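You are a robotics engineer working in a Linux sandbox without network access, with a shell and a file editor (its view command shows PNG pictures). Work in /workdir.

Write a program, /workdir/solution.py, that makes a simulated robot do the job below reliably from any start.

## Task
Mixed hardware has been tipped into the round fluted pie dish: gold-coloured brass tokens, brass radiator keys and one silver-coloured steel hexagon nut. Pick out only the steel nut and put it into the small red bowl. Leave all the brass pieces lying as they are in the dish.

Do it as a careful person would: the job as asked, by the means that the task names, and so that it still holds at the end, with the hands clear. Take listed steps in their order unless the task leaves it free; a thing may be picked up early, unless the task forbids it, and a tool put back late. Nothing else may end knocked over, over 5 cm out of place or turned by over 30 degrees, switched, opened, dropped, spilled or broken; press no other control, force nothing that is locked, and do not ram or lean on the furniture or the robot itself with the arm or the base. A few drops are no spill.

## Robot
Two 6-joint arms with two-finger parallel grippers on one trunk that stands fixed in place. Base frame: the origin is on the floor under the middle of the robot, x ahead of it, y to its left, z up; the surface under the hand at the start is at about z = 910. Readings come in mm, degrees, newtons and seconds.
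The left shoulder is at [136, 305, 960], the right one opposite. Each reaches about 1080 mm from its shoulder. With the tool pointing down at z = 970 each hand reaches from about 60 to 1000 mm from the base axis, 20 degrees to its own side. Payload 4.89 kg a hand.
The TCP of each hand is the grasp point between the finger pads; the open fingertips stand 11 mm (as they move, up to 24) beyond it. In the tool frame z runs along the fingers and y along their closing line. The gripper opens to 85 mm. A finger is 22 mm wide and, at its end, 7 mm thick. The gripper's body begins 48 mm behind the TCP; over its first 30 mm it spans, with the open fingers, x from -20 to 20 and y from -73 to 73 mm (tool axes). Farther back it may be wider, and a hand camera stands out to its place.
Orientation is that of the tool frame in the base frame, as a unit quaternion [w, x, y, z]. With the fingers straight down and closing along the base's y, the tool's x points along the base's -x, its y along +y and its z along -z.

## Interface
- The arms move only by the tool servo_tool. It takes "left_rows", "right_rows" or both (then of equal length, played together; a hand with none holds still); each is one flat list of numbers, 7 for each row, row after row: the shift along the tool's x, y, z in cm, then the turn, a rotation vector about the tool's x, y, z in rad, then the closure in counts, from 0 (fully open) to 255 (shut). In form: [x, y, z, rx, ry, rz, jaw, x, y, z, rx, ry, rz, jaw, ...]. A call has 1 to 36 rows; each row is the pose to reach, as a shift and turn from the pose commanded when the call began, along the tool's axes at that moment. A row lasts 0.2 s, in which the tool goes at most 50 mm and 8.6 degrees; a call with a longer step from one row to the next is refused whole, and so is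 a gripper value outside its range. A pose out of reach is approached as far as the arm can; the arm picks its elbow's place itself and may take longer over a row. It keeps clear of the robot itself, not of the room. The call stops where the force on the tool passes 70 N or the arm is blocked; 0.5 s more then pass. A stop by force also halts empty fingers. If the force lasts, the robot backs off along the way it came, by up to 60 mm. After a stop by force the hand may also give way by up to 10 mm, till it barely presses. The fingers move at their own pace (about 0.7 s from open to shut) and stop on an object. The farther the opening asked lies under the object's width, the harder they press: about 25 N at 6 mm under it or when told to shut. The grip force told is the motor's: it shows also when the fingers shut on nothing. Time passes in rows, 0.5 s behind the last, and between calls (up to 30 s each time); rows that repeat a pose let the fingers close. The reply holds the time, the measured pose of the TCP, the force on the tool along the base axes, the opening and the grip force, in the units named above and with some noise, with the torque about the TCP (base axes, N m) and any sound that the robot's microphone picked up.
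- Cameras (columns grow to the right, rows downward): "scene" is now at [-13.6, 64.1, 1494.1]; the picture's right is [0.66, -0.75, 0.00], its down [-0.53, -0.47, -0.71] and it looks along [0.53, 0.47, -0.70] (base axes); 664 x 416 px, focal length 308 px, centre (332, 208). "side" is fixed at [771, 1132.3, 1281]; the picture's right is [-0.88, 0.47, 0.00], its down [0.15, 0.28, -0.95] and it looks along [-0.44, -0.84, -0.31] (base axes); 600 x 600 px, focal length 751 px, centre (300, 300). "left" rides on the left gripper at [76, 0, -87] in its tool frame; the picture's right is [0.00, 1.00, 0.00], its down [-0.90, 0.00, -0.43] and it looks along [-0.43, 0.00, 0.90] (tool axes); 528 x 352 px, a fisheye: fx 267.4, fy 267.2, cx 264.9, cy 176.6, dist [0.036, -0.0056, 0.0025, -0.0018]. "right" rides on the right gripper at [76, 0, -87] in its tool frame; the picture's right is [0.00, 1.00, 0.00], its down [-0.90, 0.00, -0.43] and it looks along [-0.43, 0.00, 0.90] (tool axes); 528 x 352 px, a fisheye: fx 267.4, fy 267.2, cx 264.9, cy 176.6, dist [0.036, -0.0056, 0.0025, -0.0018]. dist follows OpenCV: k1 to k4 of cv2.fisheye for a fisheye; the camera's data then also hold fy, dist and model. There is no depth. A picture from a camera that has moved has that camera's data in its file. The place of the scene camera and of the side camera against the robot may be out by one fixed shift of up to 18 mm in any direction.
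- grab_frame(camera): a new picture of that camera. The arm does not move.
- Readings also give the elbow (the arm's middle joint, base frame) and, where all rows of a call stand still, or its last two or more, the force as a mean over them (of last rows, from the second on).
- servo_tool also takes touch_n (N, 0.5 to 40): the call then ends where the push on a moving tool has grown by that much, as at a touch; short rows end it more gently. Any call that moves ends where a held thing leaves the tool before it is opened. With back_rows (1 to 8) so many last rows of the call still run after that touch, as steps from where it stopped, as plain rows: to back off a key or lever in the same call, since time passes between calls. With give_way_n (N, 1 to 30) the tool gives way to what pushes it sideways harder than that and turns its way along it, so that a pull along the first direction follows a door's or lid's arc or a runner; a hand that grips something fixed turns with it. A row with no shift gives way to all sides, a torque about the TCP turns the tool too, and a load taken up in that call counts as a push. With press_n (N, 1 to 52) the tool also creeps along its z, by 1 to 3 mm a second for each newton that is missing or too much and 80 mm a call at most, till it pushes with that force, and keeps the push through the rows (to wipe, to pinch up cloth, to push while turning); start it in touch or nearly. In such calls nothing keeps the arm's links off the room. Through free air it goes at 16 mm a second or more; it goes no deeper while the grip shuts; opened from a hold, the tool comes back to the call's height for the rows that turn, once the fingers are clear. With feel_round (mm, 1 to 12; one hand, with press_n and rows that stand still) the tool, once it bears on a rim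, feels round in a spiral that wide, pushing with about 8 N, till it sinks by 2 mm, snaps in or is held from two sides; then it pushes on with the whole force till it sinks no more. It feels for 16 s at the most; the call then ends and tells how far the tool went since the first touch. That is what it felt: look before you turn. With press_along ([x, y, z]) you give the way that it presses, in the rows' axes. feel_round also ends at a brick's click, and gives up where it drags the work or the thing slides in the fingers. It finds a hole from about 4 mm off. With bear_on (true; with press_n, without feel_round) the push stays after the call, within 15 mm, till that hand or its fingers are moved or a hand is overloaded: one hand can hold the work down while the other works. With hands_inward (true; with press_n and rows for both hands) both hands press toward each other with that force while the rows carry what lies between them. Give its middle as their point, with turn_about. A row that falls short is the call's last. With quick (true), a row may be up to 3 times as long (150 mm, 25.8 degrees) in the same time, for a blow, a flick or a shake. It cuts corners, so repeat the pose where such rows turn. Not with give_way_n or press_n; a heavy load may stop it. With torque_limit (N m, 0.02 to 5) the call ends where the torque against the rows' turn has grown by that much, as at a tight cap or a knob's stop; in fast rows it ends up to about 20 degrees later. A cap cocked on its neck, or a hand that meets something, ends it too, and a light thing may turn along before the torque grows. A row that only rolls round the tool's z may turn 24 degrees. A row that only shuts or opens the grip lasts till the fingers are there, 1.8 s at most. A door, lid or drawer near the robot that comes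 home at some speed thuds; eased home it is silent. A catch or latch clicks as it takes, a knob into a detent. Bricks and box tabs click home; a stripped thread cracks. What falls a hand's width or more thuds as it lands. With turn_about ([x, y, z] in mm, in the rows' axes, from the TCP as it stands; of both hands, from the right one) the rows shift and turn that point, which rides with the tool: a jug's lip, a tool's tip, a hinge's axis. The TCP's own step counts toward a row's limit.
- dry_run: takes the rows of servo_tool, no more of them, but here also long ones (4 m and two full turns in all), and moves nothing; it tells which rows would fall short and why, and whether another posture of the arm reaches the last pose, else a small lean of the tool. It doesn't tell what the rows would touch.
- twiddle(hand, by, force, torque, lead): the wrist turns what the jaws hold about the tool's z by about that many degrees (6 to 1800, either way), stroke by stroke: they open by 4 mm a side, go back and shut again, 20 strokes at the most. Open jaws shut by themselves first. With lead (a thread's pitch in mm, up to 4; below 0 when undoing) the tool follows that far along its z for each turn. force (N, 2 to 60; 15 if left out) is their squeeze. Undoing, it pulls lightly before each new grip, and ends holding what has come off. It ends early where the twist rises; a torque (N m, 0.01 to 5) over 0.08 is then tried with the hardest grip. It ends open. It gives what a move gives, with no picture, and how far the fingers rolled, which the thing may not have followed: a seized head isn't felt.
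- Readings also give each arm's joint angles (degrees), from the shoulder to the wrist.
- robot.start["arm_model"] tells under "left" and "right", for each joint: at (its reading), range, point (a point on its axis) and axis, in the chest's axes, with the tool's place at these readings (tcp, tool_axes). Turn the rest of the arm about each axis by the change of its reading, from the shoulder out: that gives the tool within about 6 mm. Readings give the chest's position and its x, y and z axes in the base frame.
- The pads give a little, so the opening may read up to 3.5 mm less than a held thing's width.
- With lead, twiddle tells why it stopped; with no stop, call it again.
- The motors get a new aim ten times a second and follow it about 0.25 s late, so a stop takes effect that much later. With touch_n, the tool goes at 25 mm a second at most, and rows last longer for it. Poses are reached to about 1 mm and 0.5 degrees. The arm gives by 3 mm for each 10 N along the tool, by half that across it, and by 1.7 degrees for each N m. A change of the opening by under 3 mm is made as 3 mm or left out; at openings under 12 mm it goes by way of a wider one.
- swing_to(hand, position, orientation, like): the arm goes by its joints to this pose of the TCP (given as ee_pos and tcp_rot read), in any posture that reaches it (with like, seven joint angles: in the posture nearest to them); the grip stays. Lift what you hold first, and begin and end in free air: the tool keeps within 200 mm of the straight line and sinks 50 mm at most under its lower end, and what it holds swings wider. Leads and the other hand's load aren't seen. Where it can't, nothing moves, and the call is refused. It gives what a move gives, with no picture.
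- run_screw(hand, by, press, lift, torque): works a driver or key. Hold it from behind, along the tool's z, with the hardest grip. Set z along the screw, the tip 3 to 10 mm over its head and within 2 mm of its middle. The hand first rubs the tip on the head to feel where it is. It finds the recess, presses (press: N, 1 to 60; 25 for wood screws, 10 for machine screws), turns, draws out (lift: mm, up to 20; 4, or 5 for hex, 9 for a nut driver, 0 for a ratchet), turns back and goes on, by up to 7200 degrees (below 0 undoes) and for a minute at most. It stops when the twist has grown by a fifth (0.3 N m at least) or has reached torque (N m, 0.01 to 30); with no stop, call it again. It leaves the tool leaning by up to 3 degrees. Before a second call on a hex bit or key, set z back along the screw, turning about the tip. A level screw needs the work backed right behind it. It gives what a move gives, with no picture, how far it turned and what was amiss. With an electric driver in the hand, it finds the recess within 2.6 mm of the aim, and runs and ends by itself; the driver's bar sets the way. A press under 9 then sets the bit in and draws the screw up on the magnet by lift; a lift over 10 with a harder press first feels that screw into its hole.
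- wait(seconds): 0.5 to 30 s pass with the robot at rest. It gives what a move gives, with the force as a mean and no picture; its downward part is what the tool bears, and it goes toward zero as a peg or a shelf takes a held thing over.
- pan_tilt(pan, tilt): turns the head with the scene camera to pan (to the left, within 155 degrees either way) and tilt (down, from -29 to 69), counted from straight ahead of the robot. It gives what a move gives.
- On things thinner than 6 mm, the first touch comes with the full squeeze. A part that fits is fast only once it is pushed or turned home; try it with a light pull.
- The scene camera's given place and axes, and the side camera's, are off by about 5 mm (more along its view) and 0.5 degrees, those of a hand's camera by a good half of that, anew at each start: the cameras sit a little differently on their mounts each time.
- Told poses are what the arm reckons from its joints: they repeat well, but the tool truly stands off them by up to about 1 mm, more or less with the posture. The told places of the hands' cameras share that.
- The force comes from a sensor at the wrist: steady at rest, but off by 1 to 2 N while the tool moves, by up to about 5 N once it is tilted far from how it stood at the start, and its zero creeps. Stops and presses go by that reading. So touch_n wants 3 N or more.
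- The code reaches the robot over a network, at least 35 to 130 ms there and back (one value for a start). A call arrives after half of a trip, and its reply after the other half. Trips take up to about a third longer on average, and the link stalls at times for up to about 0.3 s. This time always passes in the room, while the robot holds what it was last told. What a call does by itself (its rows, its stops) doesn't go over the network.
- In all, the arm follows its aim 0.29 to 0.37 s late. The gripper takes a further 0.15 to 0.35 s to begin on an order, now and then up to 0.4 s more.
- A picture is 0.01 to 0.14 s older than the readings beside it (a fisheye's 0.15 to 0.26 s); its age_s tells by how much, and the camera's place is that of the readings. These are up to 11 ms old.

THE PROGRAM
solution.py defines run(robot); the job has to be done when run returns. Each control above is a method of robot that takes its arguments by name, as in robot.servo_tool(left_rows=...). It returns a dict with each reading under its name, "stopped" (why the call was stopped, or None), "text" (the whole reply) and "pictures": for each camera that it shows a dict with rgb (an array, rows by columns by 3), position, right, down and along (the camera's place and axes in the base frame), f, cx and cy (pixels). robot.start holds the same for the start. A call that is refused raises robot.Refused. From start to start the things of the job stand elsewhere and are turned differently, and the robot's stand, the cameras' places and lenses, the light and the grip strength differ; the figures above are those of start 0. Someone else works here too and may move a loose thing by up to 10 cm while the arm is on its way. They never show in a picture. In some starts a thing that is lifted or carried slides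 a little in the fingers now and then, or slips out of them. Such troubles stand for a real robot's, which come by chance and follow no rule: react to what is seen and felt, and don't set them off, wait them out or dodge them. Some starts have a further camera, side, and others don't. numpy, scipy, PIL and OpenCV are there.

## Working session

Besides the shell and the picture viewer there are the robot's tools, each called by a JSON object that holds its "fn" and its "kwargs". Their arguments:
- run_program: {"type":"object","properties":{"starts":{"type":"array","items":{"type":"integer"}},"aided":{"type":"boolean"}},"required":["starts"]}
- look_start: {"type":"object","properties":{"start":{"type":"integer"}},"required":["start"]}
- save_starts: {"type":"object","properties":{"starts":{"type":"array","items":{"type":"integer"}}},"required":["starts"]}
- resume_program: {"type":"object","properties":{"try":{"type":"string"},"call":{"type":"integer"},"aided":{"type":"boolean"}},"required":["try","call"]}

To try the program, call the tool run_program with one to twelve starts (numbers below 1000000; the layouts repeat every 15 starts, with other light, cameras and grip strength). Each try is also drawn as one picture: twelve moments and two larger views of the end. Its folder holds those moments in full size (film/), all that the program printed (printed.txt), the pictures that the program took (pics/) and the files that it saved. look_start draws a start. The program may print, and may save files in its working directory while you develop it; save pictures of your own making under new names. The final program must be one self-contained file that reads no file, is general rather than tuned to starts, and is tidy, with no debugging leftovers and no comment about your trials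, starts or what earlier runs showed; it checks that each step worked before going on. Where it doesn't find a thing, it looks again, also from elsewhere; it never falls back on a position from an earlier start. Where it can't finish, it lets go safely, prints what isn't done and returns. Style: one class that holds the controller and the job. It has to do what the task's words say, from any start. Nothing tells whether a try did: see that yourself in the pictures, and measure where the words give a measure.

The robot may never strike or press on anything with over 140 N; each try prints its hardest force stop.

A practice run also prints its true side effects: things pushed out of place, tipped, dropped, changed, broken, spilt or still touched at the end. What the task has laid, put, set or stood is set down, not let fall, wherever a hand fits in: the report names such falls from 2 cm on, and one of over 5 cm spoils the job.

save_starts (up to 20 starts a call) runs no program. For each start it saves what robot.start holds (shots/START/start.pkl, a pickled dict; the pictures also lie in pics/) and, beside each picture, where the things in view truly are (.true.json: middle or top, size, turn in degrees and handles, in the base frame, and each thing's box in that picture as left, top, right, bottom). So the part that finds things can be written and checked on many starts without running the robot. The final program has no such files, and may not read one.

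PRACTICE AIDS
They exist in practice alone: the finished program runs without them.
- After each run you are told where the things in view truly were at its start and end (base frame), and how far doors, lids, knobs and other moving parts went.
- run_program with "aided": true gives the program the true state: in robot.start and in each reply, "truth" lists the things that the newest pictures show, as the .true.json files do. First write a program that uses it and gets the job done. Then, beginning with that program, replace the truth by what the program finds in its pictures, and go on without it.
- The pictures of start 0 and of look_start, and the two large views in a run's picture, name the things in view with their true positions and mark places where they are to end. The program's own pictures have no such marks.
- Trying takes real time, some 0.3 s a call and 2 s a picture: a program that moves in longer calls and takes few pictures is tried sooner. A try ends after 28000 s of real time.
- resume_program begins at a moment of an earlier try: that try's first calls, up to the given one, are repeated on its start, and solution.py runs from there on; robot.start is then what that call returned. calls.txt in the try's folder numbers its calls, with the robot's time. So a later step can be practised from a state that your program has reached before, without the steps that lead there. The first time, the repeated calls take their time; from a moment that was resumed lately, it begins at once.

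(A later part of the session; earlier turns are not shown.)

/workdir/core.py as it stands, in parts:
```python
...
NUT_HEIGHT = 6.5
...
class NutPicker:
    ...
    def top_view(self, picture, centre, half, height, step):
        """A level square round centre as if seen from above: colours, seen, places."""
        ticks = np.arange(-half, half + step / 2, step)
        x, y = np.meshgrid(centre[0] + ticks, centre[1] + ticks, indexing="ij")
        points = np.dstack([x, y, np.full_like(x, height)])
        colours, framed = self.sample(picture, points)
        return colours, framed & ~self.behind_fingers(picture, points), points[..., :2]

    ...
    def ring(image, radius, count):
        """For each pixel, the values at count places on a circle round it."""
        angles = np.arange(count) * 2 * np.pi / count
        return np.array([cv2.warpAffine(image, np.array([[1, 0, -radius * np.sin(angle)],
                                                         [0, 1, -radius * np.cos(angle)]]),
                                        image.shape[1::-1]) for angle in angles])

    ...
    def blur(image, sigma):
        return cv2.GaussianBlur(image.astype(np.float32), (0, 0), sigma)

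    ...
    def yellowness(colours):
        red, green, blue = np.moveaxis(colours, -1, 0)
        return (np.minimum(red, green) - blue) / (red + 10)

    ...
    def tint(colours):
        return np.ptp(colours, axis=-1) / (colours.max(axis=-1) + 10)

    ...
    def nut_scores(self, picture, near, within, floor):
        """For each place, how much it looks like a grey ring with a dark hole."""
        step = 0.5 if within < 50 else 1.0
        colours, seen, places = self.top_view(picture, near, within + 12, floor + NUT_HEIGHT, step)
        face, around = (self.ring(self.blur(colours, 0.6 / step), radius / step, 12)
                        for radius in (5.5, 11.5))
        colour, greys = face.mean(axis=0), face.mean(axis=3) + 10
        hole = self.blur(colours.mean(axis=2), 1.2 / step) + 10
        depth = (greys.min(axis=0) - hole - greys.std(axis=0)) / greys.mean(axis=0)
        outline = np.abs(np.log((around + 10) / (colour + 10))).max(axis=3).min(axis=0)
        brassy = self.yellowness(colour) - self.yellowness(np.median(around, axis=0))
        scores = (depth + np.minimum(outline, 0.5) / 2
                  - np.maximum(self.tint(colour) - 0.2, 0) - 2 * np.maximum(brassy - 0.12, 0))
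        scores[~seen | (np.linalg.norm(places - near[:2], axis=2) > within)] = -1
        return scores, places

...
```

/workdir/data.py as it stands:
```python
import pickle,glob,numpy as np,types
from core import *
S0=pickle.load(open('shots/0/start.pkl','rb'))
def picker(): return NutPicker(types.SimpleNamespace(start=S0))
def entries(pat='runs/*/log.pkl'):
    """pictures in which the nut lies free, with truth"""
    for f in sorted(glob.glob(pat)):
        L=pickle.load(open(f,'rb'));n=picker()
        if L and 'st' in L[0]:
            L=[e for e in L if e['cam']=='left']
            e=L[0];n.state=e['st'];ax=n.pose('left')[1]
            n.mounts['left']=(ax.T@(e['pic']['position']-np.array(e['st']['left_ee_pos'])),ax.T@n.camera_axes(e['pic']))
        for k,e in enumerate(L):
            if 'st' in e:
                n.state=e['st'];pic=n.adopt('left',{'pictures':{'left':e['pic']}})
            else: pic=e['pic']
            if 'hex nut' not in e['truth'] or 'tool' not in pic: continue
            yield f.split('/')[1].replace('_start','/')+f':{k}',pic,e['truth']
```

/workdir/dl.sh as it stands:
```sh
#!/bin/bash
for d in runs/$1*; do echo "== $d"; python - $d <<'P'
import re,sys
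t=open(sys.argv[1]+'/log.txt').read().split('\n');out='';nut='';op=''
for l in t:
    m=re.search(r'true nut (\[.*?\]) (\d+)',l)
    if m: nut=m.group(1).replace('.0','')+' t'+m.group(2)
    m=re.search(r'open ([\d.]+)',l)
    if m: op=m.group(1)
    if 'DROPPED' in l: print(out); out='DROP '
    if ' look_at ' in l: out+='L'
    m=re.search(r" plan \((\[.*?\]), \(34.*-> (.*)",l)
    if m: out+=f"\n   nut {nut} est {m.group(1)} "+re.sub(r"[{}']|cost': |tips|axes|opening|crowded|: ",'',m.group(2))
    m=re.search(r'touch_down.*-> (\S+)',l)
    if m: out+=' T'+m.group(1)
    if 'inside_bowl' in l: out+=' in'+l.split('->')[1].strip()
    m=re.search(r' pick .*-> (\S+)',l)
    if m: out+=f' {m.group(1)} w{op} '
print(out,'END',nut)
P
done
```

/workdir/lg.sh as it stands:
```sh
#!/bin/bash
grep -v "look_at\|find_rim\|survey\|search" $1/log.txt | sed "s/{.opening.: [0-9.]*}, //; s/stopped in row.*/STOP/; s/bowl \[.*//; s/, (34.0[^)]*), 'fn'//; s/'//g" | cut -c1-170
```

```bash
cd /workdir && sed -i 's/|crowded|/|room|/' dl.sh && sed -i "s|    if 'inside_bowl' in l|    if ' way_out ' in l: out+=' SLIDE'+l.split('->')[1].strip()\n    if 'inside_bowl' in l|" dl.sh && ./dl.sh 013 | cut -c1-200
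```

```text
== runs/013_start253
LL
   nut [679, -85, 920] t0 est [673.9, -81.5, 917.0] 0.0, [673.9, -81.5, 917.0], [-39.0, 0.0], 34.0, 25.2  T916.0 True w16.8  T925.1
DROP L
   nut [759, -120, 920] t0 est [758.2, -120.5, 917.0] 66.6, [757.6, -122.4, 919.3], [-108.0, -12.0], 24.0, -5.4  T923.1 False w23.5 L
   nut [759, -120, 920] t0 est [757.7, -120.4, 917.0] 67.8, [753.8, -121.3, 918.5], [12.0, -8.0], 24.0, -6.6  T923.5 False w24.5 L
   nut [759, -120, 920] t0 est [757.8, -120.4, 917.0] 61.4, [757.2, -122.3, 919.3], [-108.0, -12.0], 24.0, -4.2  SLIDE[-0.6, -0.8, 0.0] T923.0 False w0.0 L
   nut [758, -125, 920] t0 est [757.2, -125.2, 917.0] 33.6, [753.4, -124.0, 918.1], [-18.0, -6.0], 24.0, -3.5  T924.8 False w23.5 L
   nut [758, -125, 920] t0 est [756.5, -125.5, 917.0] 34.4, [752.6, -124.2, 918.1], [-18.0, -6.0], 24.0, -2.9  T924.8 False w23.5 L
   nut [758, -125, 920] t0 est [756.8, -124.8, 917.0] 41.7, [753.0, -123.6, 918.1], [-18.0, -6.0], 24.0, -3.2  SLIDE[-0.9, -0.5, 0.0] T922.8 False w0.0 L
   nut [737, -138, 920] t0 est [736.6, -138.0, 917.0] 2.5, [736.6, -138.0, 917.8], [-60.0, -4.0], 28.0, 4.3  T916.7 True w15.6  T924.9
DROP L
   nut [678, 4, 920] t0 est [677.1, 4.3, 917.0] 49.0, [683.7, -0.2, 917.0], [-34.0, 0.0], 24.0, -3.0  T924.5 False w24.0 L
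   nut [678, 4, 920] t0 est [677.2, 3.5, 917.0] 35.8, [681.2, 3.2, 917.0], [-4.0, 0.0], 24.0, -1.8  T930.7 False w24.5 LLL
   nut [679, 4, 920] t0 est [677.8, 3.0, 917.0] 56.4, [684.5, -1.5, 917.0], [-34.0, 0.0], 24.0, -3.2  SLIDE[0.9, -0.3, 0.0] T923.2 False w0.0 L
   nut [701, -5, 920] t0 est [699.0, -4.5, 917.0] 1.3, [699.5, -2.6, 917.0], [-104.0, 0.0], 34.0, 4.7  T916.2 True w16.1 
DROP LLLLLLLLL END [781, -19, 913] t0
== runs/013_start254
LL
   nut [714, -49, 920] t0 est [710.9, -45.5, 917.0] 0.0, [710.9, -45.5, 917.0], [-36.0, 0.0], 34.0, 23.6  T915.2 True w16.8  T921.0
DROP L
   nut [801, -48, 920] t0 est [798.8, -48.8, 917.0] 16.4, [798.8, -48.8, 917.8], [-2.0, -4.0], 24.0, -0.6  T923.6 False w24.0 L
   nut [801, -48, 920] t0 est [798.7, -48.8, 917.0] 18.1, [800.7, -48.9, 917.8], [-2.0, -4.0], 24.0, 0.2  T923.6 False w23.6 L
   nut [801, -48, 920] t0 est [798.5, -48.8, 917.0] 24.5, [798.5, -48.8, 918.1], [18.0, -6.0], 24.0, -0.2  SLIDE[-0.5, 0.9, 0.0] T921.6 False w0.0 L
   nut [789, -27, 920] t0 est [787.1, -28.0, 917.0] 1.6, [785.2, -27.2, 917.0], [-22.0, 0.0], 28.0, 4.5  T915.4 True w16.4  T922.1
DROP L
   nut [682, 34, 920] t0 est [680.2, 33.4, 917.0] 57.0, [680.2, 33.4, 917.0], [-32.0, 0.0], 24.0, -4.8  T924.1 False w23.6 L
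   nut [682, 34, 920] t0 est [680.7, 33.5, 917.0] 66.1, [678.8, 37.0, 917.0], [-62.0, 0.0], 24.0, -6.5  T924.0 False w24.0 L
   nut [682, 34, 920] t0 est [680.3, 32.9, 917.0] 70.7, [673.2, 29.1, 917.0], [28.0, 0.0], 24.0, -5.6  SLIDE[-0.8, -0.6, 0.0] T922.3 False w0.0 L
   nut [663, 18, 920] t0 est [661.5, 17.7, 917.0] 1.3, [663.2, 16.6, 917.0], [-34.0, 0.0], 34.0, 3.9  T915.2 True w16.8 
DROP L
   nut [796, 170, 913] t0 est [795.1, 168.5, 910.0] 6.0, [792.2, 163.3, 910.0], [61.0, 0.0], 34.0, inf  False w34.0 L
   nut [796, 170, 913] t0 est [794.0, 168.5, 910.0] 10.6, [791.1, 163.2, 910.0], [61.0, 0.0], 34.0, inf  False w34.4 L
   nut [796, 170, 913] t0 est [793.6, 168.5, 910.0] 15.4, [789.1, 164.6, 910.0], [41.0, 0.0], 34.0, inf  SLIDE[-0.5, -0.9, 0.0] False w0.0 L
   nut [796, 170, 913] t0 est [793.8, 168.6, 910.0] 7.3, [790.9, 163.4, 910.0], [61.0, 0.0], 34.0, inf  False w34.4 L
   nut [796, 170, 913] t0 est [794.5, 168.8, 910.0] 9.9, [791.6, 163.5, 910.0], [61.0, 0.0], 34.0, inf  False w34.4 L
   nut [796, 170, 913] t0 est [793.6, 168.6, 910.0] 14.0, [790.7, 163.3, 910.0], [61.0, 0.0], 34.0, inf  SLIDE[-0.5, -0.9, 0.0] False w0.0 L
   nut [796, 170, 913] t0 est [794.0, 168.9, 910.0] 9.0, [791.1, 163.7, 910.0], [61.0, 0.0], 34.0, inf  False w34.0 L
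   nut [796, 170, 913] t0 est [794.2, 168.7, 910.0] 10.5, [791.3, 163.4, 910.0], [61.0, 0.0], 34.0, inf  False w33.6 L
   nut [796, 170, 913] t0 est [794.3, 168.5, 910.0] 15.8, [791.4, 163.2, 910.0], [61.0, 0.0], 34.0, inf  SLIDE[-0.5, -0.9, 0.0] False w0.0  END [796, 170, 913] t0
== runs/013_start255
LL
   nut [490, 420, 920] t0 est [490.8, 420.0, 917.0] 0.0, [490.8, 420.0, 917.0], [0.0, 0.0], 34.0, 28.0  T916.0 True w16.7  T924.9
DROP L
   nut [573, 451, 920] t0 est [573.0, 449.8, 917.0] 65.6, [568.0, 446.5, 917.0], [33.0, 0.0], 24.0, -6.8  T924.6 False w23.6 L
   nut [573, 451, 920] t0 est [573.1, 449.6, 917.0] 65.3, [566.4, 445.2, 917.0], [33.0, 0.0], 24.0, -6.3  T924.4 False w24.3 L
   nut [573, 451, 920] t0 est [573.6, 449.9, 917.0] 69.5, [568.5, 446.6, 917.0], [33.0, 0.0], 24.0, -6.8  SLIDE[-0.2, -1.0, 0.0] T922.9 False w0.0 L
   nut [569, 426, 920] t0 est [568.7, 425.6, 917.0] 1.4, [568.7, 425.6, 917.0], [-9.0, 0.0], 28.0, 4.8  T916.3 True w16.7  T925.0
DROP L
   nut [411, 453, 920] t0 est [410.9, 452.8, 917.0] 73.9, [408.9, 453.3, 917.0], [-15.0, 0.0], 24.0, -7.3  T924.7 False w24.3 L
   nut [411, 453, 920] t0 est [411.0, 452.4, 917.0] 60.3, [411.0, 452.4, 917.0], [15.0, 0.0], 24.0, -5.4  T924.6 False w24.3 L
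   nut [411, 453, 920] t0 est [411.2, 452.0, 917.0] 66.1, [409.2, 452.2, 917.0], [-5.0, 0.0], 24.0, -6.0  SLIDE[-0.2, -1.0, 0.0] False w0.0 L
   nut [411, 453, 920] t0 est [411.1, 452.5, 917.0] 67.7, [409.2, 453.0, 917.0], [-15.0, 0.0], 24.0, -7.3  T924.4 False w24.3 L
   nut [411, 453, 920] t0 est [411.3, 453.0, 917.0] 68.8, [409.3, 453.5, 917.0], [-15.0, 0.0], 24.0, -7.3  T924.6 False w23.9 L
   nut [411, 453, 920] t0 est [411.1, 453.3, 917.0] 72.9, [409.1, 453.8, 917.0], [-15.0, 0.0], 24.0, -7.3  T924.5 False w23.6 L
   nut [411, 453, 920] t0 est [411.8, 452.0, 917.0] 69.1, [413.5, 450.9, 917.0], [-35.0, 0.0], 24.0, -7.9  T924.7 False w24.3 L
   nut [411, 453, 920] t0 est [410.6, 452.5, 917.0] 73.4, [408.7, 453.0, 917.0], [-15.0, 0.0], 24.0, -7.3  SLIDE[-0.2, -1.0, 0.0] T923.2 False w0.0 L
   nut [406, 429, 920] t0 est [406.4, 427.6, 917.0] 0.5, [406.4, 427.6, 917.0], [1.0, 0.0], 34.0, 4.3  T916.1 True w16.7 
DROP L
   nut [478, 558, 913] t0 est [477.8, 556.7, 910.0] 14.1, [478.2, 558.7, 910.0], [78.0, 0.0], 34.0, 46.2  False w34.0 L
   nut [478, 558, 913] t0 est [477.8, 556.2, 910.0] 14.0, [475.9, 561.9, 910.0], [-72.0, 0.0], 34.0, 55.1  T908.9 True w16.0  T914.8 inTrueL END [472, 689, 918] t0
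== runs/013_start256
LL
   nut [679, -85, 920] t0 est [678.1, -83.6, 917.0] 0.0, [678.1, -83.6, 917.0], [-39.0, 0.0], 34.0, 26.9  T917.1 True w16.7  T923.0
DROP L
   nut [765, -82, 920] t0 est [765.1, -83.7, 917.0] 11.4, [767.1, -83.5, 917.4], [4.0, -2.0], 24.0, 0.5  T919.5 True w16.7  T922.7
DROP L
   nut [642, -2, 920] t0 est [641.9, -2.6, 917.0] 43.3, [642.7, -4.4, 917.0], [-66.0, 0.0], 24.0, -4.8  T925.7 False w24.0 L
   nut [642, -2, 920] t0 est [642.1, -2.5, 917.0] 57.5, [643.7, -6.1, 917.0], [-66.0, 0.0], 24.0, -5.6  T925.7 False w23.5 L
   nut [642, -2, 920] t0 est [641.8, -3.4, 917.0] 62.8, [643.5, -7.1, 917.0], [-66.0, 0.0], 24.0, -5.6  SLIDE[-0.5, -0.9, 0.0] T924.1 False w0.0 L
   nut [630, -24, 920] t0 est [628.0, -24.1, 917.0] 2.9, [628.0, -24.1, 917.0], [-28.0, 0.0], 24.0, 4.2  T917.8 True w16.1 
DROP LLLLLLL
   nut [781, -21, 913] t0 est [779.7, -20.6, 910.0] None  SLIDE[1.0, 0.2, 0.0] END [781, -21, 913] t0
```

```bash
cd /workdir && cat > t25.py <<'E'
import pickle,numpy as np,cv2
from data import *
from PIL import Image
n=picker()
def get(d): return pickle.load(open(f'runs/{d}/log.pkl','rb'))
A,B,C=get('013_start254'),get('013_start253'),get('013_start255')
for nm,L in (('254',A),('253',B),('255',C)):
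  for k,e in enumerate(L):
    T=e['truth']
    if 'hex nut' not in T or 'tool' not in e['pic']: continue
    c=np.array(T['hex nut']['centre'])
    if c[2]<915 or (nm=='255' and e['pic']['opening']<5):
        sc,pl=n.nut_scores(e['pic'],c,5,c[2]-3.2)
        print(nm,k,c,round(e['pic']['opening']),e['pic']['tcp'].round(),sc.max().round(2))
  prev=None
  for k,e in enumerate(L):
    d=e['truth'].get('pie dish',{}).get('centre')
    if d!=prev: print('  dish',k,e['clock'],d); prev=d
ims=[A[-2]['pic']['rgb'],A[-3]['pic']['rgb'],B[-9]['pic']['rgb'],B[-3]['pic']['rgb']]
o=np.vstack([np.hstack(ims[:2]),np.hstack(ims[2:])])
Image.fromarray(o).resize((int(o.shape[1]*1.5),int(o.shape[0]*1.5)),Image.LANCZOS).save('view_a.png')
E
python t25.py; ./lg.sh runs/013_start254 | sed -n 18,40p | cut -c1-160
```

```text
254 25 [796. 170. 913.] 85 [ 798.  169. 1091.] 0.69
254 26 [796. 170. 913.] 34 [792. 163. 987.] 0.06
254 27 [796. 170. 913.] 85 [ 792.  163. 1091.] 0.56
254 28 [796. 170. 913.] 34 [792. 164. 986.] 0.07
254 29 [796. 170. 913.] 85 [ 790.  163. 1091.] 0.55
254 30 [796. 170. 913.] 0 [790. 161. 987.] -0.19
254 31 [796. 170. 913.] 85 [ 790.  160. 1091.] 0.57
254 32 [796. 170. 913.] 34 [792. 163. 987.] 0.04
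254 33 [796. 170. 913.] 85 [ 791.  164. 1091.] 0.55
254 34 [796. 170. 913.] 34 [792. 164. 988.] 0.13
254 35 [796. 170. 913.] 85 [ 791.  163. 1090.] 0.58
254 36 [796. 170. 913.] 0 [788. 162. 988.] 0.07
254 37 [796. 170. 913.] 85 [ 787.  162. 1091.] 0.56
254 38 [796. 170. 913.] 34 [792. 164. 987.] 0.16
254 39 [796. 170. 913.] 85 [ 790.  164. 1091.] 0.6
254 40 [796. 170. 913.] 34 [792. 164. 987.] 0.13
254 41 [796. 170. 913.] 85 [ 791.  164. 1091.] 0.56
254 42 [796. 170. 913.] 0 [791. 161. 988.] -0.23
  dish 0 3.7 [714.0, -49.0, 932.0]
  dish 15 101.1 [714.0, -46.0, 932.0]
  dish 21 142.4 [714.0, -47.0, 932.0]
253 33 [781. -19. 913.] 85 [ 777.    3. 1090.] -0.11
253 34 [781. -19. 913.] 85 [ 679.  -83. 1091.] -0.18
253 35 [781. -19. 913.] 85 [ 870.   96. 1088.] 0.07
253 36 [781. -19. 913.] 85 [ 772.  -12. 1091.] -0.13
253 37 [781. -19. 913.] 85 [ 682.  -85. 1091.] -0.19
253 38 [781. -19. 913.] 85 [ 849.   32. 1073.] -1.0
253 39 [781. -19. 913.] 85 [ 787.   14. 1090.] 0.28
253 40 [781. -19. 913.] 85 [ 680.  -84. 1092.] -0.15
253 41 [781. -19. 913.] 85 [ 900.  151. 1073.] 0.07
  dish 0 5.5 [679.0, -85.0, 932.0]
255 10 [573. 451. 920.] 0 [575. 447. 987.] 0.94
255 20 [411. 453. 920.] 0 [411. 445. 986.] 0.07
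255 30 [411. 453. 920.] 0 [406. 449. 987.] 0.46
255 35 [478. 558. 913.] 85 [ 477.  556. 1091.] 0.59
255 36 [478. 558. 913.] 34 [479. 559. 987.] -0.04
255 37 [478. 558. 913.] 85 [ 479.  559. 1092.] 0.62
255 38 [478. 558. 913.] 34 [475. 563. 987.] 0.43
255 39 [478. 558. 913.] 34 [475. 566. 933.] 0.12
  dish 0 3.7 [490.0, 420.0, 932.0]
  19.1   play l 2  [713.3 -49.9 916.5] open 16.8 F [-0.2, -0.4, 0.4] 
  20.7   play l 4  [713.2 -50.  963.2] open 16.8 F [-0.4, -0.1, -0.2] 
  20.7  snap 4 left true nut [713.0, -50.0, 967.0] 0 
  20.7 pick ([710.9, -45.5, 917.0], {opening: 85.2}) -> True 
  20.7 plan ([820.4, 223.9, 914.0], (28.0,)) -> {cost: 0.0, tips: [820.4, 223.9, 914.0], axes: [-14.0, 0.0], opening: 28.0, room: inf} 
  22.6   play l 5  [801.2 -47.9 962.7] open 16.8 F [-0.4, -0.2, -0.2] 
  27.8   play l 23 {touch_n: 4} [800.6 -47.8 921. ] open 16.8 F [0.3, 0.3, 1.0] STOP
  27.8 touch_down ([801.1, -48.0, 926.0],) -> 921.0 
  29.4   play l 2  [800.2 -48.2 921.2] open 22.0 F [-3.2, 0.4, 0.3] 
  31.0   play l 4  [800.3 -47.8 962.5] open 22.0 F [-0.6, 0.1, -0.1] 
  32.5   play l 2  [800.3 -47.8 962.3] open 0.0 F [-0.3, 0.2, -0.1] 
  32.5 DROPPED at [801.1 -48. ]
  32.5 place () -> None 
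  34.1   play l 4  [ 783.3  -36.  1065.9] open 85.2 F [0.1, 0.5, 0.4] 
  34.1  snap 5 left true nut [801.0, -48.0, 920.0] 0 
  34.1 find_nut ([800.3, -47.8, 962.3], 170, 914.0) -> [800.3, -49.8, 914.0] 
  34.1 find_nut ([800.3, -49.8, 914.0], 15, 917.0) -> [798.8, -48.8, 917.0] 
  34.1 plan ([798.8, -48.8, 917.0], (34.0, 28.0, 24.0), 1413) -> {cost: 16.4, tips: [798.8, -48.8, 917.8], axes: [-2.0, -4.0], opening: 24.0, room: -0.6} 
  36.8   play l 2  [ 783.2  -36.3 1065.8] open 24.0 F [-0.3, -0.2, -0.2] 
  38.8   play l 6  [795.2 -49.2 964. ] open 24.0 F [-0.7, 0.0, 0.0] 
  38.8  snap 6 left true nut [801.0, -48.0, 920.0] 0 
  38.8 find_nut ([798.8, -48.8, 917.0], 14, 917.0) -> [799.8, -48.8, 917.0] 
  42.6   play l 23 {touch_n: 4} [799.2 -48.3 924.3] open 24.0 F [-0.1, 0.3, 1.6] STOP
```

View /workdir/view_a.png

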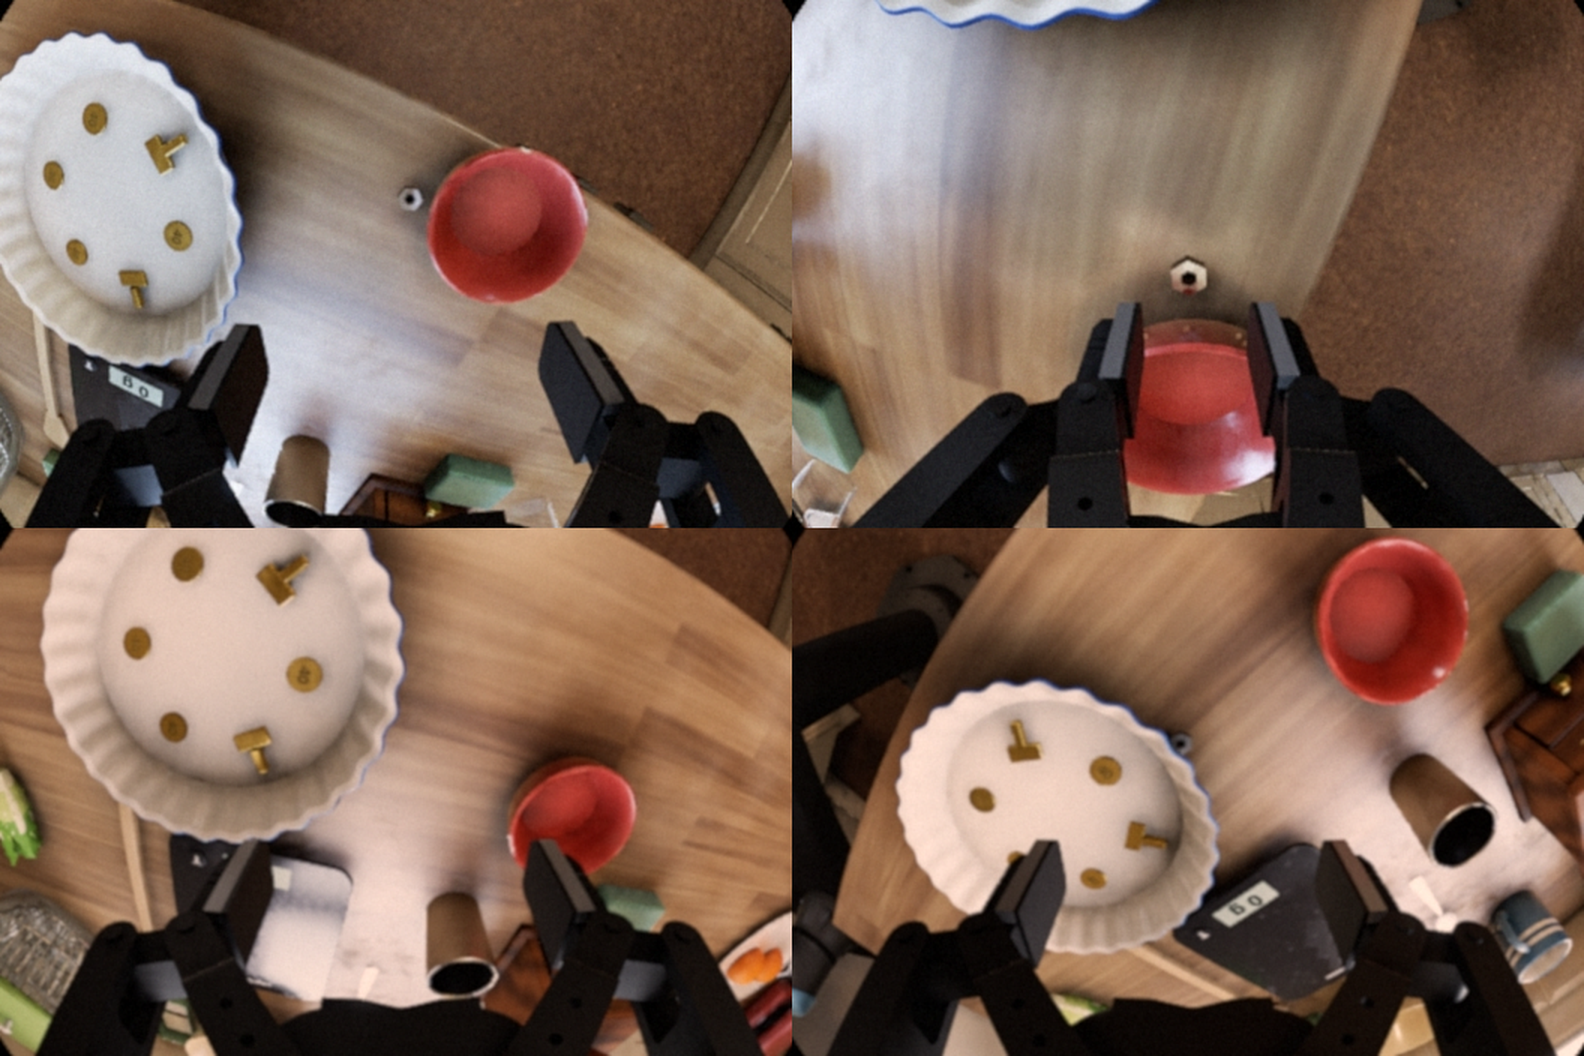

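```bash
cd /workdir && cat > t26.py <<'E'
import pickle,numpy as np,cv2,sys
from data import *
n=picker();rng=np.random.default_rng(0)
def parts(picture,near,within,floor):
        self=n
        step = 0.5 if within < 50 else 1.0
        colours, seen, places = self.top_view(picture, near, within + 12, floor + NUT_HEIGHT, step)
        face, around = (self.ring(self.blur(colours, 0.6 / step), radius / step, 12) for radius in (5.5, 11.5))
        colour = face.mean(axis=0)
        outline = np.abs(np.log((around + 10) / (colour + 10))).max(axis=3).min(axis=0)
        brassy = self.yellowness(colour) - self.yellowness(np.median(around, axis=0))
        rest=np.minimum(outline, 0.5) / 2- np.maximum(self.tint(colour) - 0.2, 0) - 2 * np.maximum(brassy - 0.12, 0)
        bad=~seen | (np.linalg.norm(places - near[:2], axis=2) > within)
        out={}
        for ch,f in (('mean',lambda a:a.mean(-1)),('max',lambda a:a.max(-1))):
            greys=f(face)+10;hole=self.blur(f(colours),1.2/step)+10;S=np.sort(greys,axis=0);m=greys.mean(0);sd=greys.std(0)
            for k in (0,1,2):
                for w in (1,.5,0):
                    s=(S[k]-hole-w*sd)/m+rest;s[bad]=-1
                    out[(ch,k,w)]=(s.max(),places[np.unravel_index(s.argmax(),s.shape)])
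        return out
R=[]
for name,pic,T in entries():
    c=np.array(T['hex nut']['centre'])
    tips=pic['tcp']+24*pic['tool'][:,2]
    if c[2]>922 or T['hex nut'].get('tilt',0) not in (0,180) or np.linalg.norm(tips[:2]-c[:2])>20 or not 950<tips[2]<980: continue
    fl=c[2]-3.2
    pos=parts(pic,c,14,fl)
    neg=[]
    for _ in range(3):
        a=rng.uniform(0,6.28);p=c+np.r_[np.cos(a),np.sin(a),0]*rng.uniform(28,70)
        neg.append(parts(pic,p,14,fl))
    R.append((name,c,pos,neg,pic['opening']))
pickle.dump(R,open('t26.pkl','wb'))
print(len(R))
for k in R[0][2]:
    ps=np.array([r[2][k][0] for r in R]);er=np.array([np.linalg.norm(r[2][k][1]-r[1][:2]) for r in R]);ns=np.array([x[k][0] for r in R for x in r[3]])
    print(k,'pos',np.percentile(ps,[1,3,5,10,50]).round(2),'wrong',(er>6.5).sum(),'med err',np.median(er).round(2),'neg',np.percentile(ns,[90,97,99,100]).round(2),'miss@neg99',(ps<np.percentile(ns,99)).sum())
E
python t26.py
```

```text
158
('mean', 0, 1) pos [-0.04  0.07  0.12  0.31  0.71] wrong 15 med err 1.5 neg [0.   0.01 0.01 0.02] miss@neg99 3
('mean', 0, 0.5) pos [-0.01  0.18  0.24  0.36  0.72] wrong 17 med err 1.5 neg [0.01 0.03 0.06 0.12] miss@neg99 3
('mean', 0, 0) pos [0.02 0.3  0.33 0.42 0.75] wrong 17 med err 1.58 neg [0.07 0.22 0.25 0.32] miss@neg99 4
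('mean', 1, 1) pos [0.02 0.22 0.31 0.37 0.73] wrong 16 med err 1.5 neg [0.01 0.02 0.06 0.09] miss@neg99 3
('mean', 1, 0.5) pos [0.06 0.29 0.39 0.47 0.75] wrong 17 med err 1.41 neg [0.03 0.09 0.13 0.17] miss@neg99 3
('mean', 1, 0) pos [0.1  0.39 0.44 0.52 0.78] wrong 18 med err 1.41 neg [0.13 0.26 0.29 0.33] miss@neg99 4
('mean', 2, 1) pos [0.04 0.3  0.36 0.39 0.75] wrong 17 med err 1.5 neg [0.02 0.07 0.12 0.21] miss@neg99 3
('mean', 2, 0.5) pos [0.08 0.37 0.43 0.49 0.78] wrong 18 med err 1.5 neg [0.07 0.13 0.19 0.33] miss@neg99 4
('mean', 2, 0) pos [0.12 0.43 0.48 0.55 0.81] wrong 17 med err 1.46 neg [0.18 0.31 0.35 0.44] miss@neg99 4
('max', 0, 1) pos [-0.03  0.19  0.23  0.35  0.69] wrong 17 med err 1.58 neg [0.01 0.04 0.1  0.12] miss@neg99 4
('max', 0, 0.5) pos [-0.01  0.28  0.3   0.4   0.71] wrong 16 med err 1.54 neg [0.03 0.08 0.11 0.15] miss@neg99 4
('max', 0, 0) pos [0.03 0.34 0.39 0.46 0.73] wrong 16 med err 1.58 neg [0.1  0.22 0.25 0.31] miss@neg99 4
('max', 1, 1) pos [0.03 0.27 0.37 0.4  0.72] wrong 18 med err 1.5 neg [0.02 0.08 0.12 0.16] miss@neg99 4
('max', 1, 0.5) pos [0.07 0.34 0.4  0.46 0.74] wrong 17 med err 1.5 neg [0.07 0.12 0.15 0.2 ] miss@neg99 3
('max', 1, 0) pos [0.12 0.38 0.46 0.54 0.77] wrong 17 med err 1.5 neg [0.15 0.27 0.3  0.32] miss@neg99 4
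('max', 2, 1) pos [0.05 0.34 0.4  0.43 0.74] wrong 17 med err 1.5 neg [0.05 0.13 0.16 0.2 ] miss@neg99 4
('max', 2, 0.5) pos [0.09 0.38 0.44 0.5  0.77] wrong 18 med err 1.5 neg [0.1  0.19 0.22 0.24] miss@neg99 4
('max', 2, 0) pos [0.15 0.4  0.48 0.57 0.79] wrong 18 med err 1.5 neg [0.21 0.3  0.33 0.39] miss@neg99 4
```

```bash
cd /workdir && cat > t27.py <<'E'
import pickle,numpy as np,cv2,sys
from data import *
from multiprocessing import Pool
src=open('t26.py').read()
exec(src[src.index('n=picker()'):src.index('R=[]')].replace("out[(ch,k,w)]=(s.max(),places[np.unravel_index(s.argmax(),s.shape)])","d=np.linalg.norm(places-NUT[:2],axis=2);t=np.where(d>16,s,-1);out[(ch,k,w)]=(np.where(d<10,s,-1).max(),t.max(),places[np.unravel_index(t.argmax(),t.shape)])").replace("(('mean',lambda a:a.mean(-1)),('max',lambda a:a.max(-1)))","(('mean',lambda a:a.mean(-1)),)").replace("(1,.5,0)","(1,)"))
def job(e):
    global NUT
    name,pic,T=e;NUT=np.array(T['hex nut']['centre'])
    ax=pic['tool'][:,2];below=pic['tcp']+ax*(917-pic['tcp'][2])/ax[2]
    return name,NUT,np.linalg.norm(below[:2]-NUT[:2]),parts(pic,below,170,914.)
E=[e for e in entries() if 1030<e[1]['tcp'][2]-24<1080 and e[1]['opening']>80 and e[2]['hex nut']['centre'][2]<925]
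cv2.setNumThreads(1)
with Pool(4) as P: R=P.map(job,E)
print(len(R))
for k in R[0][3]:
    ps=np.array([r[3][k][0] for r in R if r[2]<100]);ns=np.array([r[3][k][1] for r in R])
    print(k,'pos',np.percentile(ps,[1,3,5,10,50]).round(2),'neg',np.percentile(ns,[50,90,97,99,100]).round(2),'beaten',sum(r[3][k][1]>max(r[3][k][0],.26) for r in R))
k=('mean',1,1)
for r in sorted(R,key=lambda r:-r[3][k][1])[:8]: print(r[0],r[1],round(r[2]),[np.round(x,2) for x in r[3][k]])
E
python t27.py
```

```text
274
('mean', 0, 1) pos [-0.13 -0.03  0.29  0.39  0.59] neg [0.03 0.12 0.17 0.22 0.28] beaten 0
('mean', 1, 1) pos [-0.12 -0.01  0.32  0.41  0.61] neg [0.07 0.18 0.24 0.28 0.33] beaten 0
('mean', 2, 1) pos [-0.09 -0.    0.37  0.44  0.64] neg [0.12 0.24 0.3  0.32 0.39] beaten 2
007/209:1 [714. -49. 920.] 3 [np.float32(0.67), np.float32(0.33), array([ 804.98, -183.7 ])]
012/255:10 [485. 387. 920.] 1 [np.float32(0.58), np.float32(0.32), array([551.61, 457.58])]
012/250:1 [679. -85. 920.] 3 [np.float32(0.51), np.float32(0.3), array([ 770.89, -215.54])]
010/224:1 [714. -49. 920.] 8 [np.float32(0.64), np.float32(0.27), array([ 807.11, -182.86])]
003/111:0 [679. -85. 920.] 1 [np.float32(0.71), np.float32(0.26), array([ 812.19, -171.99])]
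010/224:3 [701. -77. 920.] 31 [np.float32(0.6), np.float32(0.25), array([ 806.6 , -181.24])]
012/253:1 [679. -85. 920.] 6 [np.float32(0.55), np.float32(0.25), array([ 763.45, -210.44])]
011/235:5 [679. -85. 920.] 15 [np.float32(0.58), np.float32(0.25), array([ 770.2 , -220.26])]
```

```bash
cd /workdir && cat >> t27.py <<'E'
print('lowest positives')
for r in sorted([r for r in R if r[2]<100],key=lambda r:r[3][k][0])[:26]: print(r[0],r[1],round(r[2]),np.round(r[3][('mean',0,1)][0],2),np.round(r[3][k][0],2))
E
python t27.py | tail -27
```

```text
lowest positives
010/221:28 [720.   0. 918.] 5 -0.25 -0.2
010/221:34 [720.   0. 918.] 6 -0.27 -0.14
013/253:33 [781. -19. 913.] 17 -0.12 -0.12
013/253:36 [781. -19. 913.] 17 -0.13 -0.11
013/256:19 [781. -21. 913.] 19 -0.09 -0.08
013/256:24 [781. -21. 913.] 79 -0.03 -0.03
013/256:22 [781. -21. 913.] 20 -0.03 -0.01
013/256:21 [781. -21. 913.] 78 -0.07 -0.01
010/221:31 [720.   0. 918.] 7 -0.05 0.01
013/253:39 [781. -19. 913.] 16 0.26 0.3
013/255:11 [569. 426. 920.] 4 0.28 0.3
013/253:25 [679.   4. 920.] 3 0.23 0.31
008/220:6 [722.  -6. 920.] 28 0.3 0.34
013/255:9 [573. 451. 920.] 8 0.34 0.34
007/204:1 [ 644. -120.  920.] 7 0.31 0.36
012/251:5 [ 619. -206.  920.] 1 0.36 0.37
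012/252:9 [612. -42. 920.] 4 0.36 0.38
013/254:17 [682.  34. 920.] 1 0.38 0.38
013/255:21 [411. 453. 920.] 8 0.38 0.39
013/255:17 [411. 453. 920.] 2 0.39 0.39
012/255:1 [490. 420. 920.] 10 0.36 0.4
013/255:15 [411. 453. 920.] 1 0.39 0.41
013/255:7 [573. 451. 920.] 6 0.41 0.41
013/255:31 [406. 429. 920.] 7 0.4 0.41
013/255:25 [411. 453. 920.] 3 0.4 0.41
013/254:15 [682.  34. 920.] 3 0.4 0.42
```

```bash
cd /workdir && cat >> t27.py <<'E'
print('first looks')
from PIL import Image
byname={e[0]:e for e in E};seen=set();F=[]
for r in R:
    key=r[0].split(':')[0];T=byname[r[0]][2]
    if r[2]<40 and np.linalg.norm(r[1][:2]-T['pie dish']['centre'][:2])<5 and key not in seen: seen.add(key);F.append(r)
F.sort(key=lambda r:r[3][k][0])
print([(r[0],float(np.round(r[3][('mean',0,1)][0],2)),float(np.round(r[3][k][0],2))) for r in F])
tiles=[]
for r in F[:6]+[x for x in R if x[0]=='012/255:10']:
    pic=byname[r[0]][1];c=r[1] if r[0]!='012/255:10' else np.array([551.6,457.6,920])
    col=n.top_view(pic,c,22,923.5,0.2)[0];tiles.append(col.clip(0,255).astype(np.uint8))
Image.fromarray(np.hstack(tiles)).save('view_a.png')
E
python t27.py | tail -2
```

```text
first looks
[('007/204:1', 0.3100000023841858, 0.36000001430511475), ('012/255:1', 0.36000001430511475, 0.4000000059604645), ('013/255:1', 0.41999998688697815, 0.4300000071525574), ('008/222:1', 0.3700000047683716, 0.44999998807907104), ('010/222:1', 0.4099999964237213, 0.44999998807907104), ('007/208:1', 0.4300000071525574, 0.47999998927116394), ('005/107:1', 0.44999998807907104, 0.5099999904632568), ('012/250:1', 0.5, 0.5099999904632568), ('012/251:1', 0.47999998927116394, 0.5199999809265137), ('011/240:5', 0.4699999988079071, 0.5199999809265137), ('010/221:1', 0.5199999809265137, 0.5400000214576721), ('007/205:1', 0.47999998927116394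, 0.5400000214576721), ('007/200:1', 0.5199999809265137, 0.5400000214576721), ('013/253:1', 0.5299999713897705, 0.550000011920929), ('012/253:1', 0.550000011920929, 0.550000011920929), ('005/103:1', 0.5400000214576721, 0.550000011920929), ('010/220:1', 0.5299999713897705, 0.5600000023841858), ('003/110:0', 0.550000011920929, 0.5600000023841858), ('007/201:1', 0.5400000214576721, 0.5600000023841858), ('005/100:1', 0.550000011920929, 0.5799999833106995), ('011/235:5', 0.5699999928474426, 0.5799999833106995), ('006/107:1', 0.5699999928474426, 0.5799999833106995), ('007/202:1', 0.5899999737739563, 0.6000000238418579), ('012/254:1', 0.550000011920929, 0.6000000238418579), ('012/252:1', 0.6399999856948853, 0.6399999856948853), ('010/224:1', 0.5600000023841858, 0.6399999856948853), ('003/108:0', 0.6499999761581421, 0.6499999761581421), ('003/103:0', 0.6100000143051147, 0.6499999761581421), ('007/207:1', 0.6299999952316284, 0.6600000262260437), ('003/104:0', 0.6399999856948853, 0.6600000262260437), ('007/206:1', 0.6499999761581421, 0.6600000262260437), ('008/220:1', 0.6600000262260437, 0.6600000262260437), ('007/209:1', 0.6600000262260437, 0.6700000166893005), ('003/100:0', 0.6800000071525574, 0.6899999976158142), ('009/225:0', 0.6600000262260437, 0.6899999976158142), ('003/106:0', 0.6800000071525574, 0.699999988079071), ('005/105:1', 0.7099999785423279, 0.7099999785423279), ('003/111:0', 0.7099999785423279, 0.7099999785423279), ('003/102:0', 0.7099999785423279, 0.7200000286102295), ('008/223:1', 0.7099999785423279, 0.7200000286102295), ('013/254:1', 0.699999988079071, 0.7200000286102295), ('007/210:1', 0.7099999785423279, 0.7300000190734863), ('011/229:3', 0.699999988079071, 0.7400000095367432), ('003/107:0', 0.7400000095367432, 0.7400000095367432), ('013/256:1', 0.7400000095367432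, 0.75), ('007/203:1', 0.7300000190734863, 0.7599999904632568), ('008/221:1', 0.7099999785423279, 0.7599999904632568), ('003/101:0', 0.7599999904632568, 0.7900000214576721), ('007/211:1', 0.8100000023841858, 0.8100000023841858), ('003/105:0', 0.8100000023841858, 0.8199999928474426), ('003/109:0', 0.8399999737739563, 0.8500000238418579)]
```

View /workdir/view_a.png

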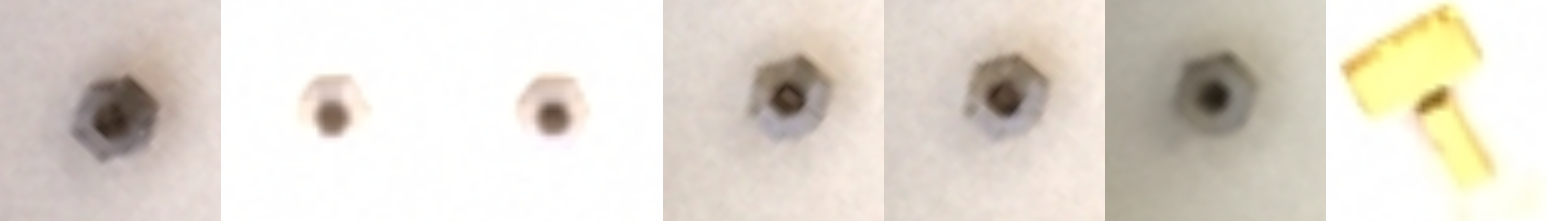

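```bash
cd /workdir && python - <<'E'
s=open('core.py').read()
s=s.replace("depth = (greys.min(axis=0) - hole - greys.std(axis=0)) / greys.mean(axis=0)","depth = (np.sort(greys, axis=0)[1] - hole - greys.std(axis=0)) / greys.mean(axis=0)")
open('core.py','w').write(s)
E
cat > t28.py <<'E'
import pickle,numpy as np,cv2,sys
from data import *
from multiprocessing import Pool
n=picker()
def job(e):
    name,pic,T=e;N=np.array(T['hex nut']['centre']);D=np.array(T['pie dish']['centre'][:2]);B=np.array(T['dip bowl']['centre'][:2])
    ax=pic['tool'][:,2];below=pic['tcp']+ax*(917-pic['tcp'][2])/ax[2]
    s,p=n.nut_scores(pic,below,170,914.)
    far=np.linalg.norm(p-N[:2],axis=2)>18;d=np.linalg.norm(p-D,axis=2)<103;b=np.linalg.norm(p-B,axis=2)<38
    f=lambda m:np.where(m,s,-1).max()
    return name,f(far&d),f(far&b),f(far&~d&~b),f(~far),np.linalg.norm(N[:2]-B)<38 and N[2]<925,np.linalg.norm(N[:2]-D)>110 and N[2]<915,np.linalg.norm(below[:2]-N[:2])
E=[e for e in entries() if 1030<e[1]['tcp'][2]-24<1180 and e[1]['opening']>80 and 'pie dish' in e[2] and 'dip bowl' in e[2]]
cv2.setNumThreads(1)
with Pool(4) as P: R=P.map(job,E)
print(len(R))
for i,nm in ((1,'dish'),(2,'bowl'),(3,'top')):
    print(nm,[(r[0],round(float(r[i]),2)) for r in sorted(R,key=lambda r:-r[i])[:7]])
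print('nut in bowl',sorted(round(float(r[4]),2) for r in R if r[5] and r[7]<60))
print('nut on top',sorted(round(float(r[4]),2) for r in R if r[6] and r[7]<60))
E
python t28.py
```

```text
294
dish [('012/255:10', 0.32), ('012/255:14', 0.23), ('012/255:5', 0.23), ('012/255:9', 0.23), ('013/255:15', 0.22), ('011/240:5', 0.19), ('011/240:7', 0.18)]
bowl [('013/256:13', -0.01), ('013/256:11', -0.06), ('012/253:25', -0.07), ('012/253:21', -0.08), ('012/253:32', -0.08), ('013/256:9', -0.08), ('012/253:37', -0.08)]
top [('010/222:17', 0.87), ('010/224:28', 0.79), ('010/224:25', 0.77), ('010/224:22', 0.76), ('010/224:19', 0.66), ('007/209:1', 0.33), ('012/250:1', 0.3)]
nut in bowl [0.74, 0.78, 0.81, 0.82, 0.86, 0.87, 0.88, 0.88, 0.88, 0.88, 0.88, 0.89, 0.91, 0.91, 0.92, 0.92, 0.94, 0.95, 0.95, 0.95, 0.96, 0.99, 0.99, 1.01]
nut on top [-0.1, -0.08, -0.01, -0.0, 0.3, 0.49, 0.53, 0.54, 0.55, 0.56, 0.56, 0.57, 0.57, 0.58, 0.58, 0.6, 0.61, 0.63, 0.63, 0.64, 0.64, 0.66, 0.66, 0.68, 0.68, 0.73, 0.75, 0.75, 0.79, 0.81, 0.85, 0.92, 0.98, 1.03]
```

```bash
cd /workdir && cat > t29.py <<'E'
from data import *
from PIL import Image
n=picker();tiles=[]
for name,pic,T in entries('runs/010*/log.pkl'):
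    if name in('010/222:17','010/224:28','010/224:19'):
        N=np.array(T['hex nut']['centre']);ax=pic['tool'][:,2];below=pic['tcp']+ax*(917-pic['tcp'][2])/ax[2]
        s,p=n.nut_scores(pic,below,170,914.);q=p[np.unravel_index(s.argmax(),s.shape)];print(name,N,T['hex nut'].get('tilt'),q,s.max())
        tiles.append(pic['rgb'])
Image.fromarray(np.hstack(tiles)).save('view_a.png')
E
python t29.py
```

```text
010/222:17 [732. -10. 970.] 180 [769.00381809  64.40823015] 0.8745848
010/224:19 [750. -57. 970.] 180 [812.34730305 155.65710357] 0.6554754
010/224:28 [750. -57. 970.] 180 [812.66692325 155.02846724] 0.7860022
```

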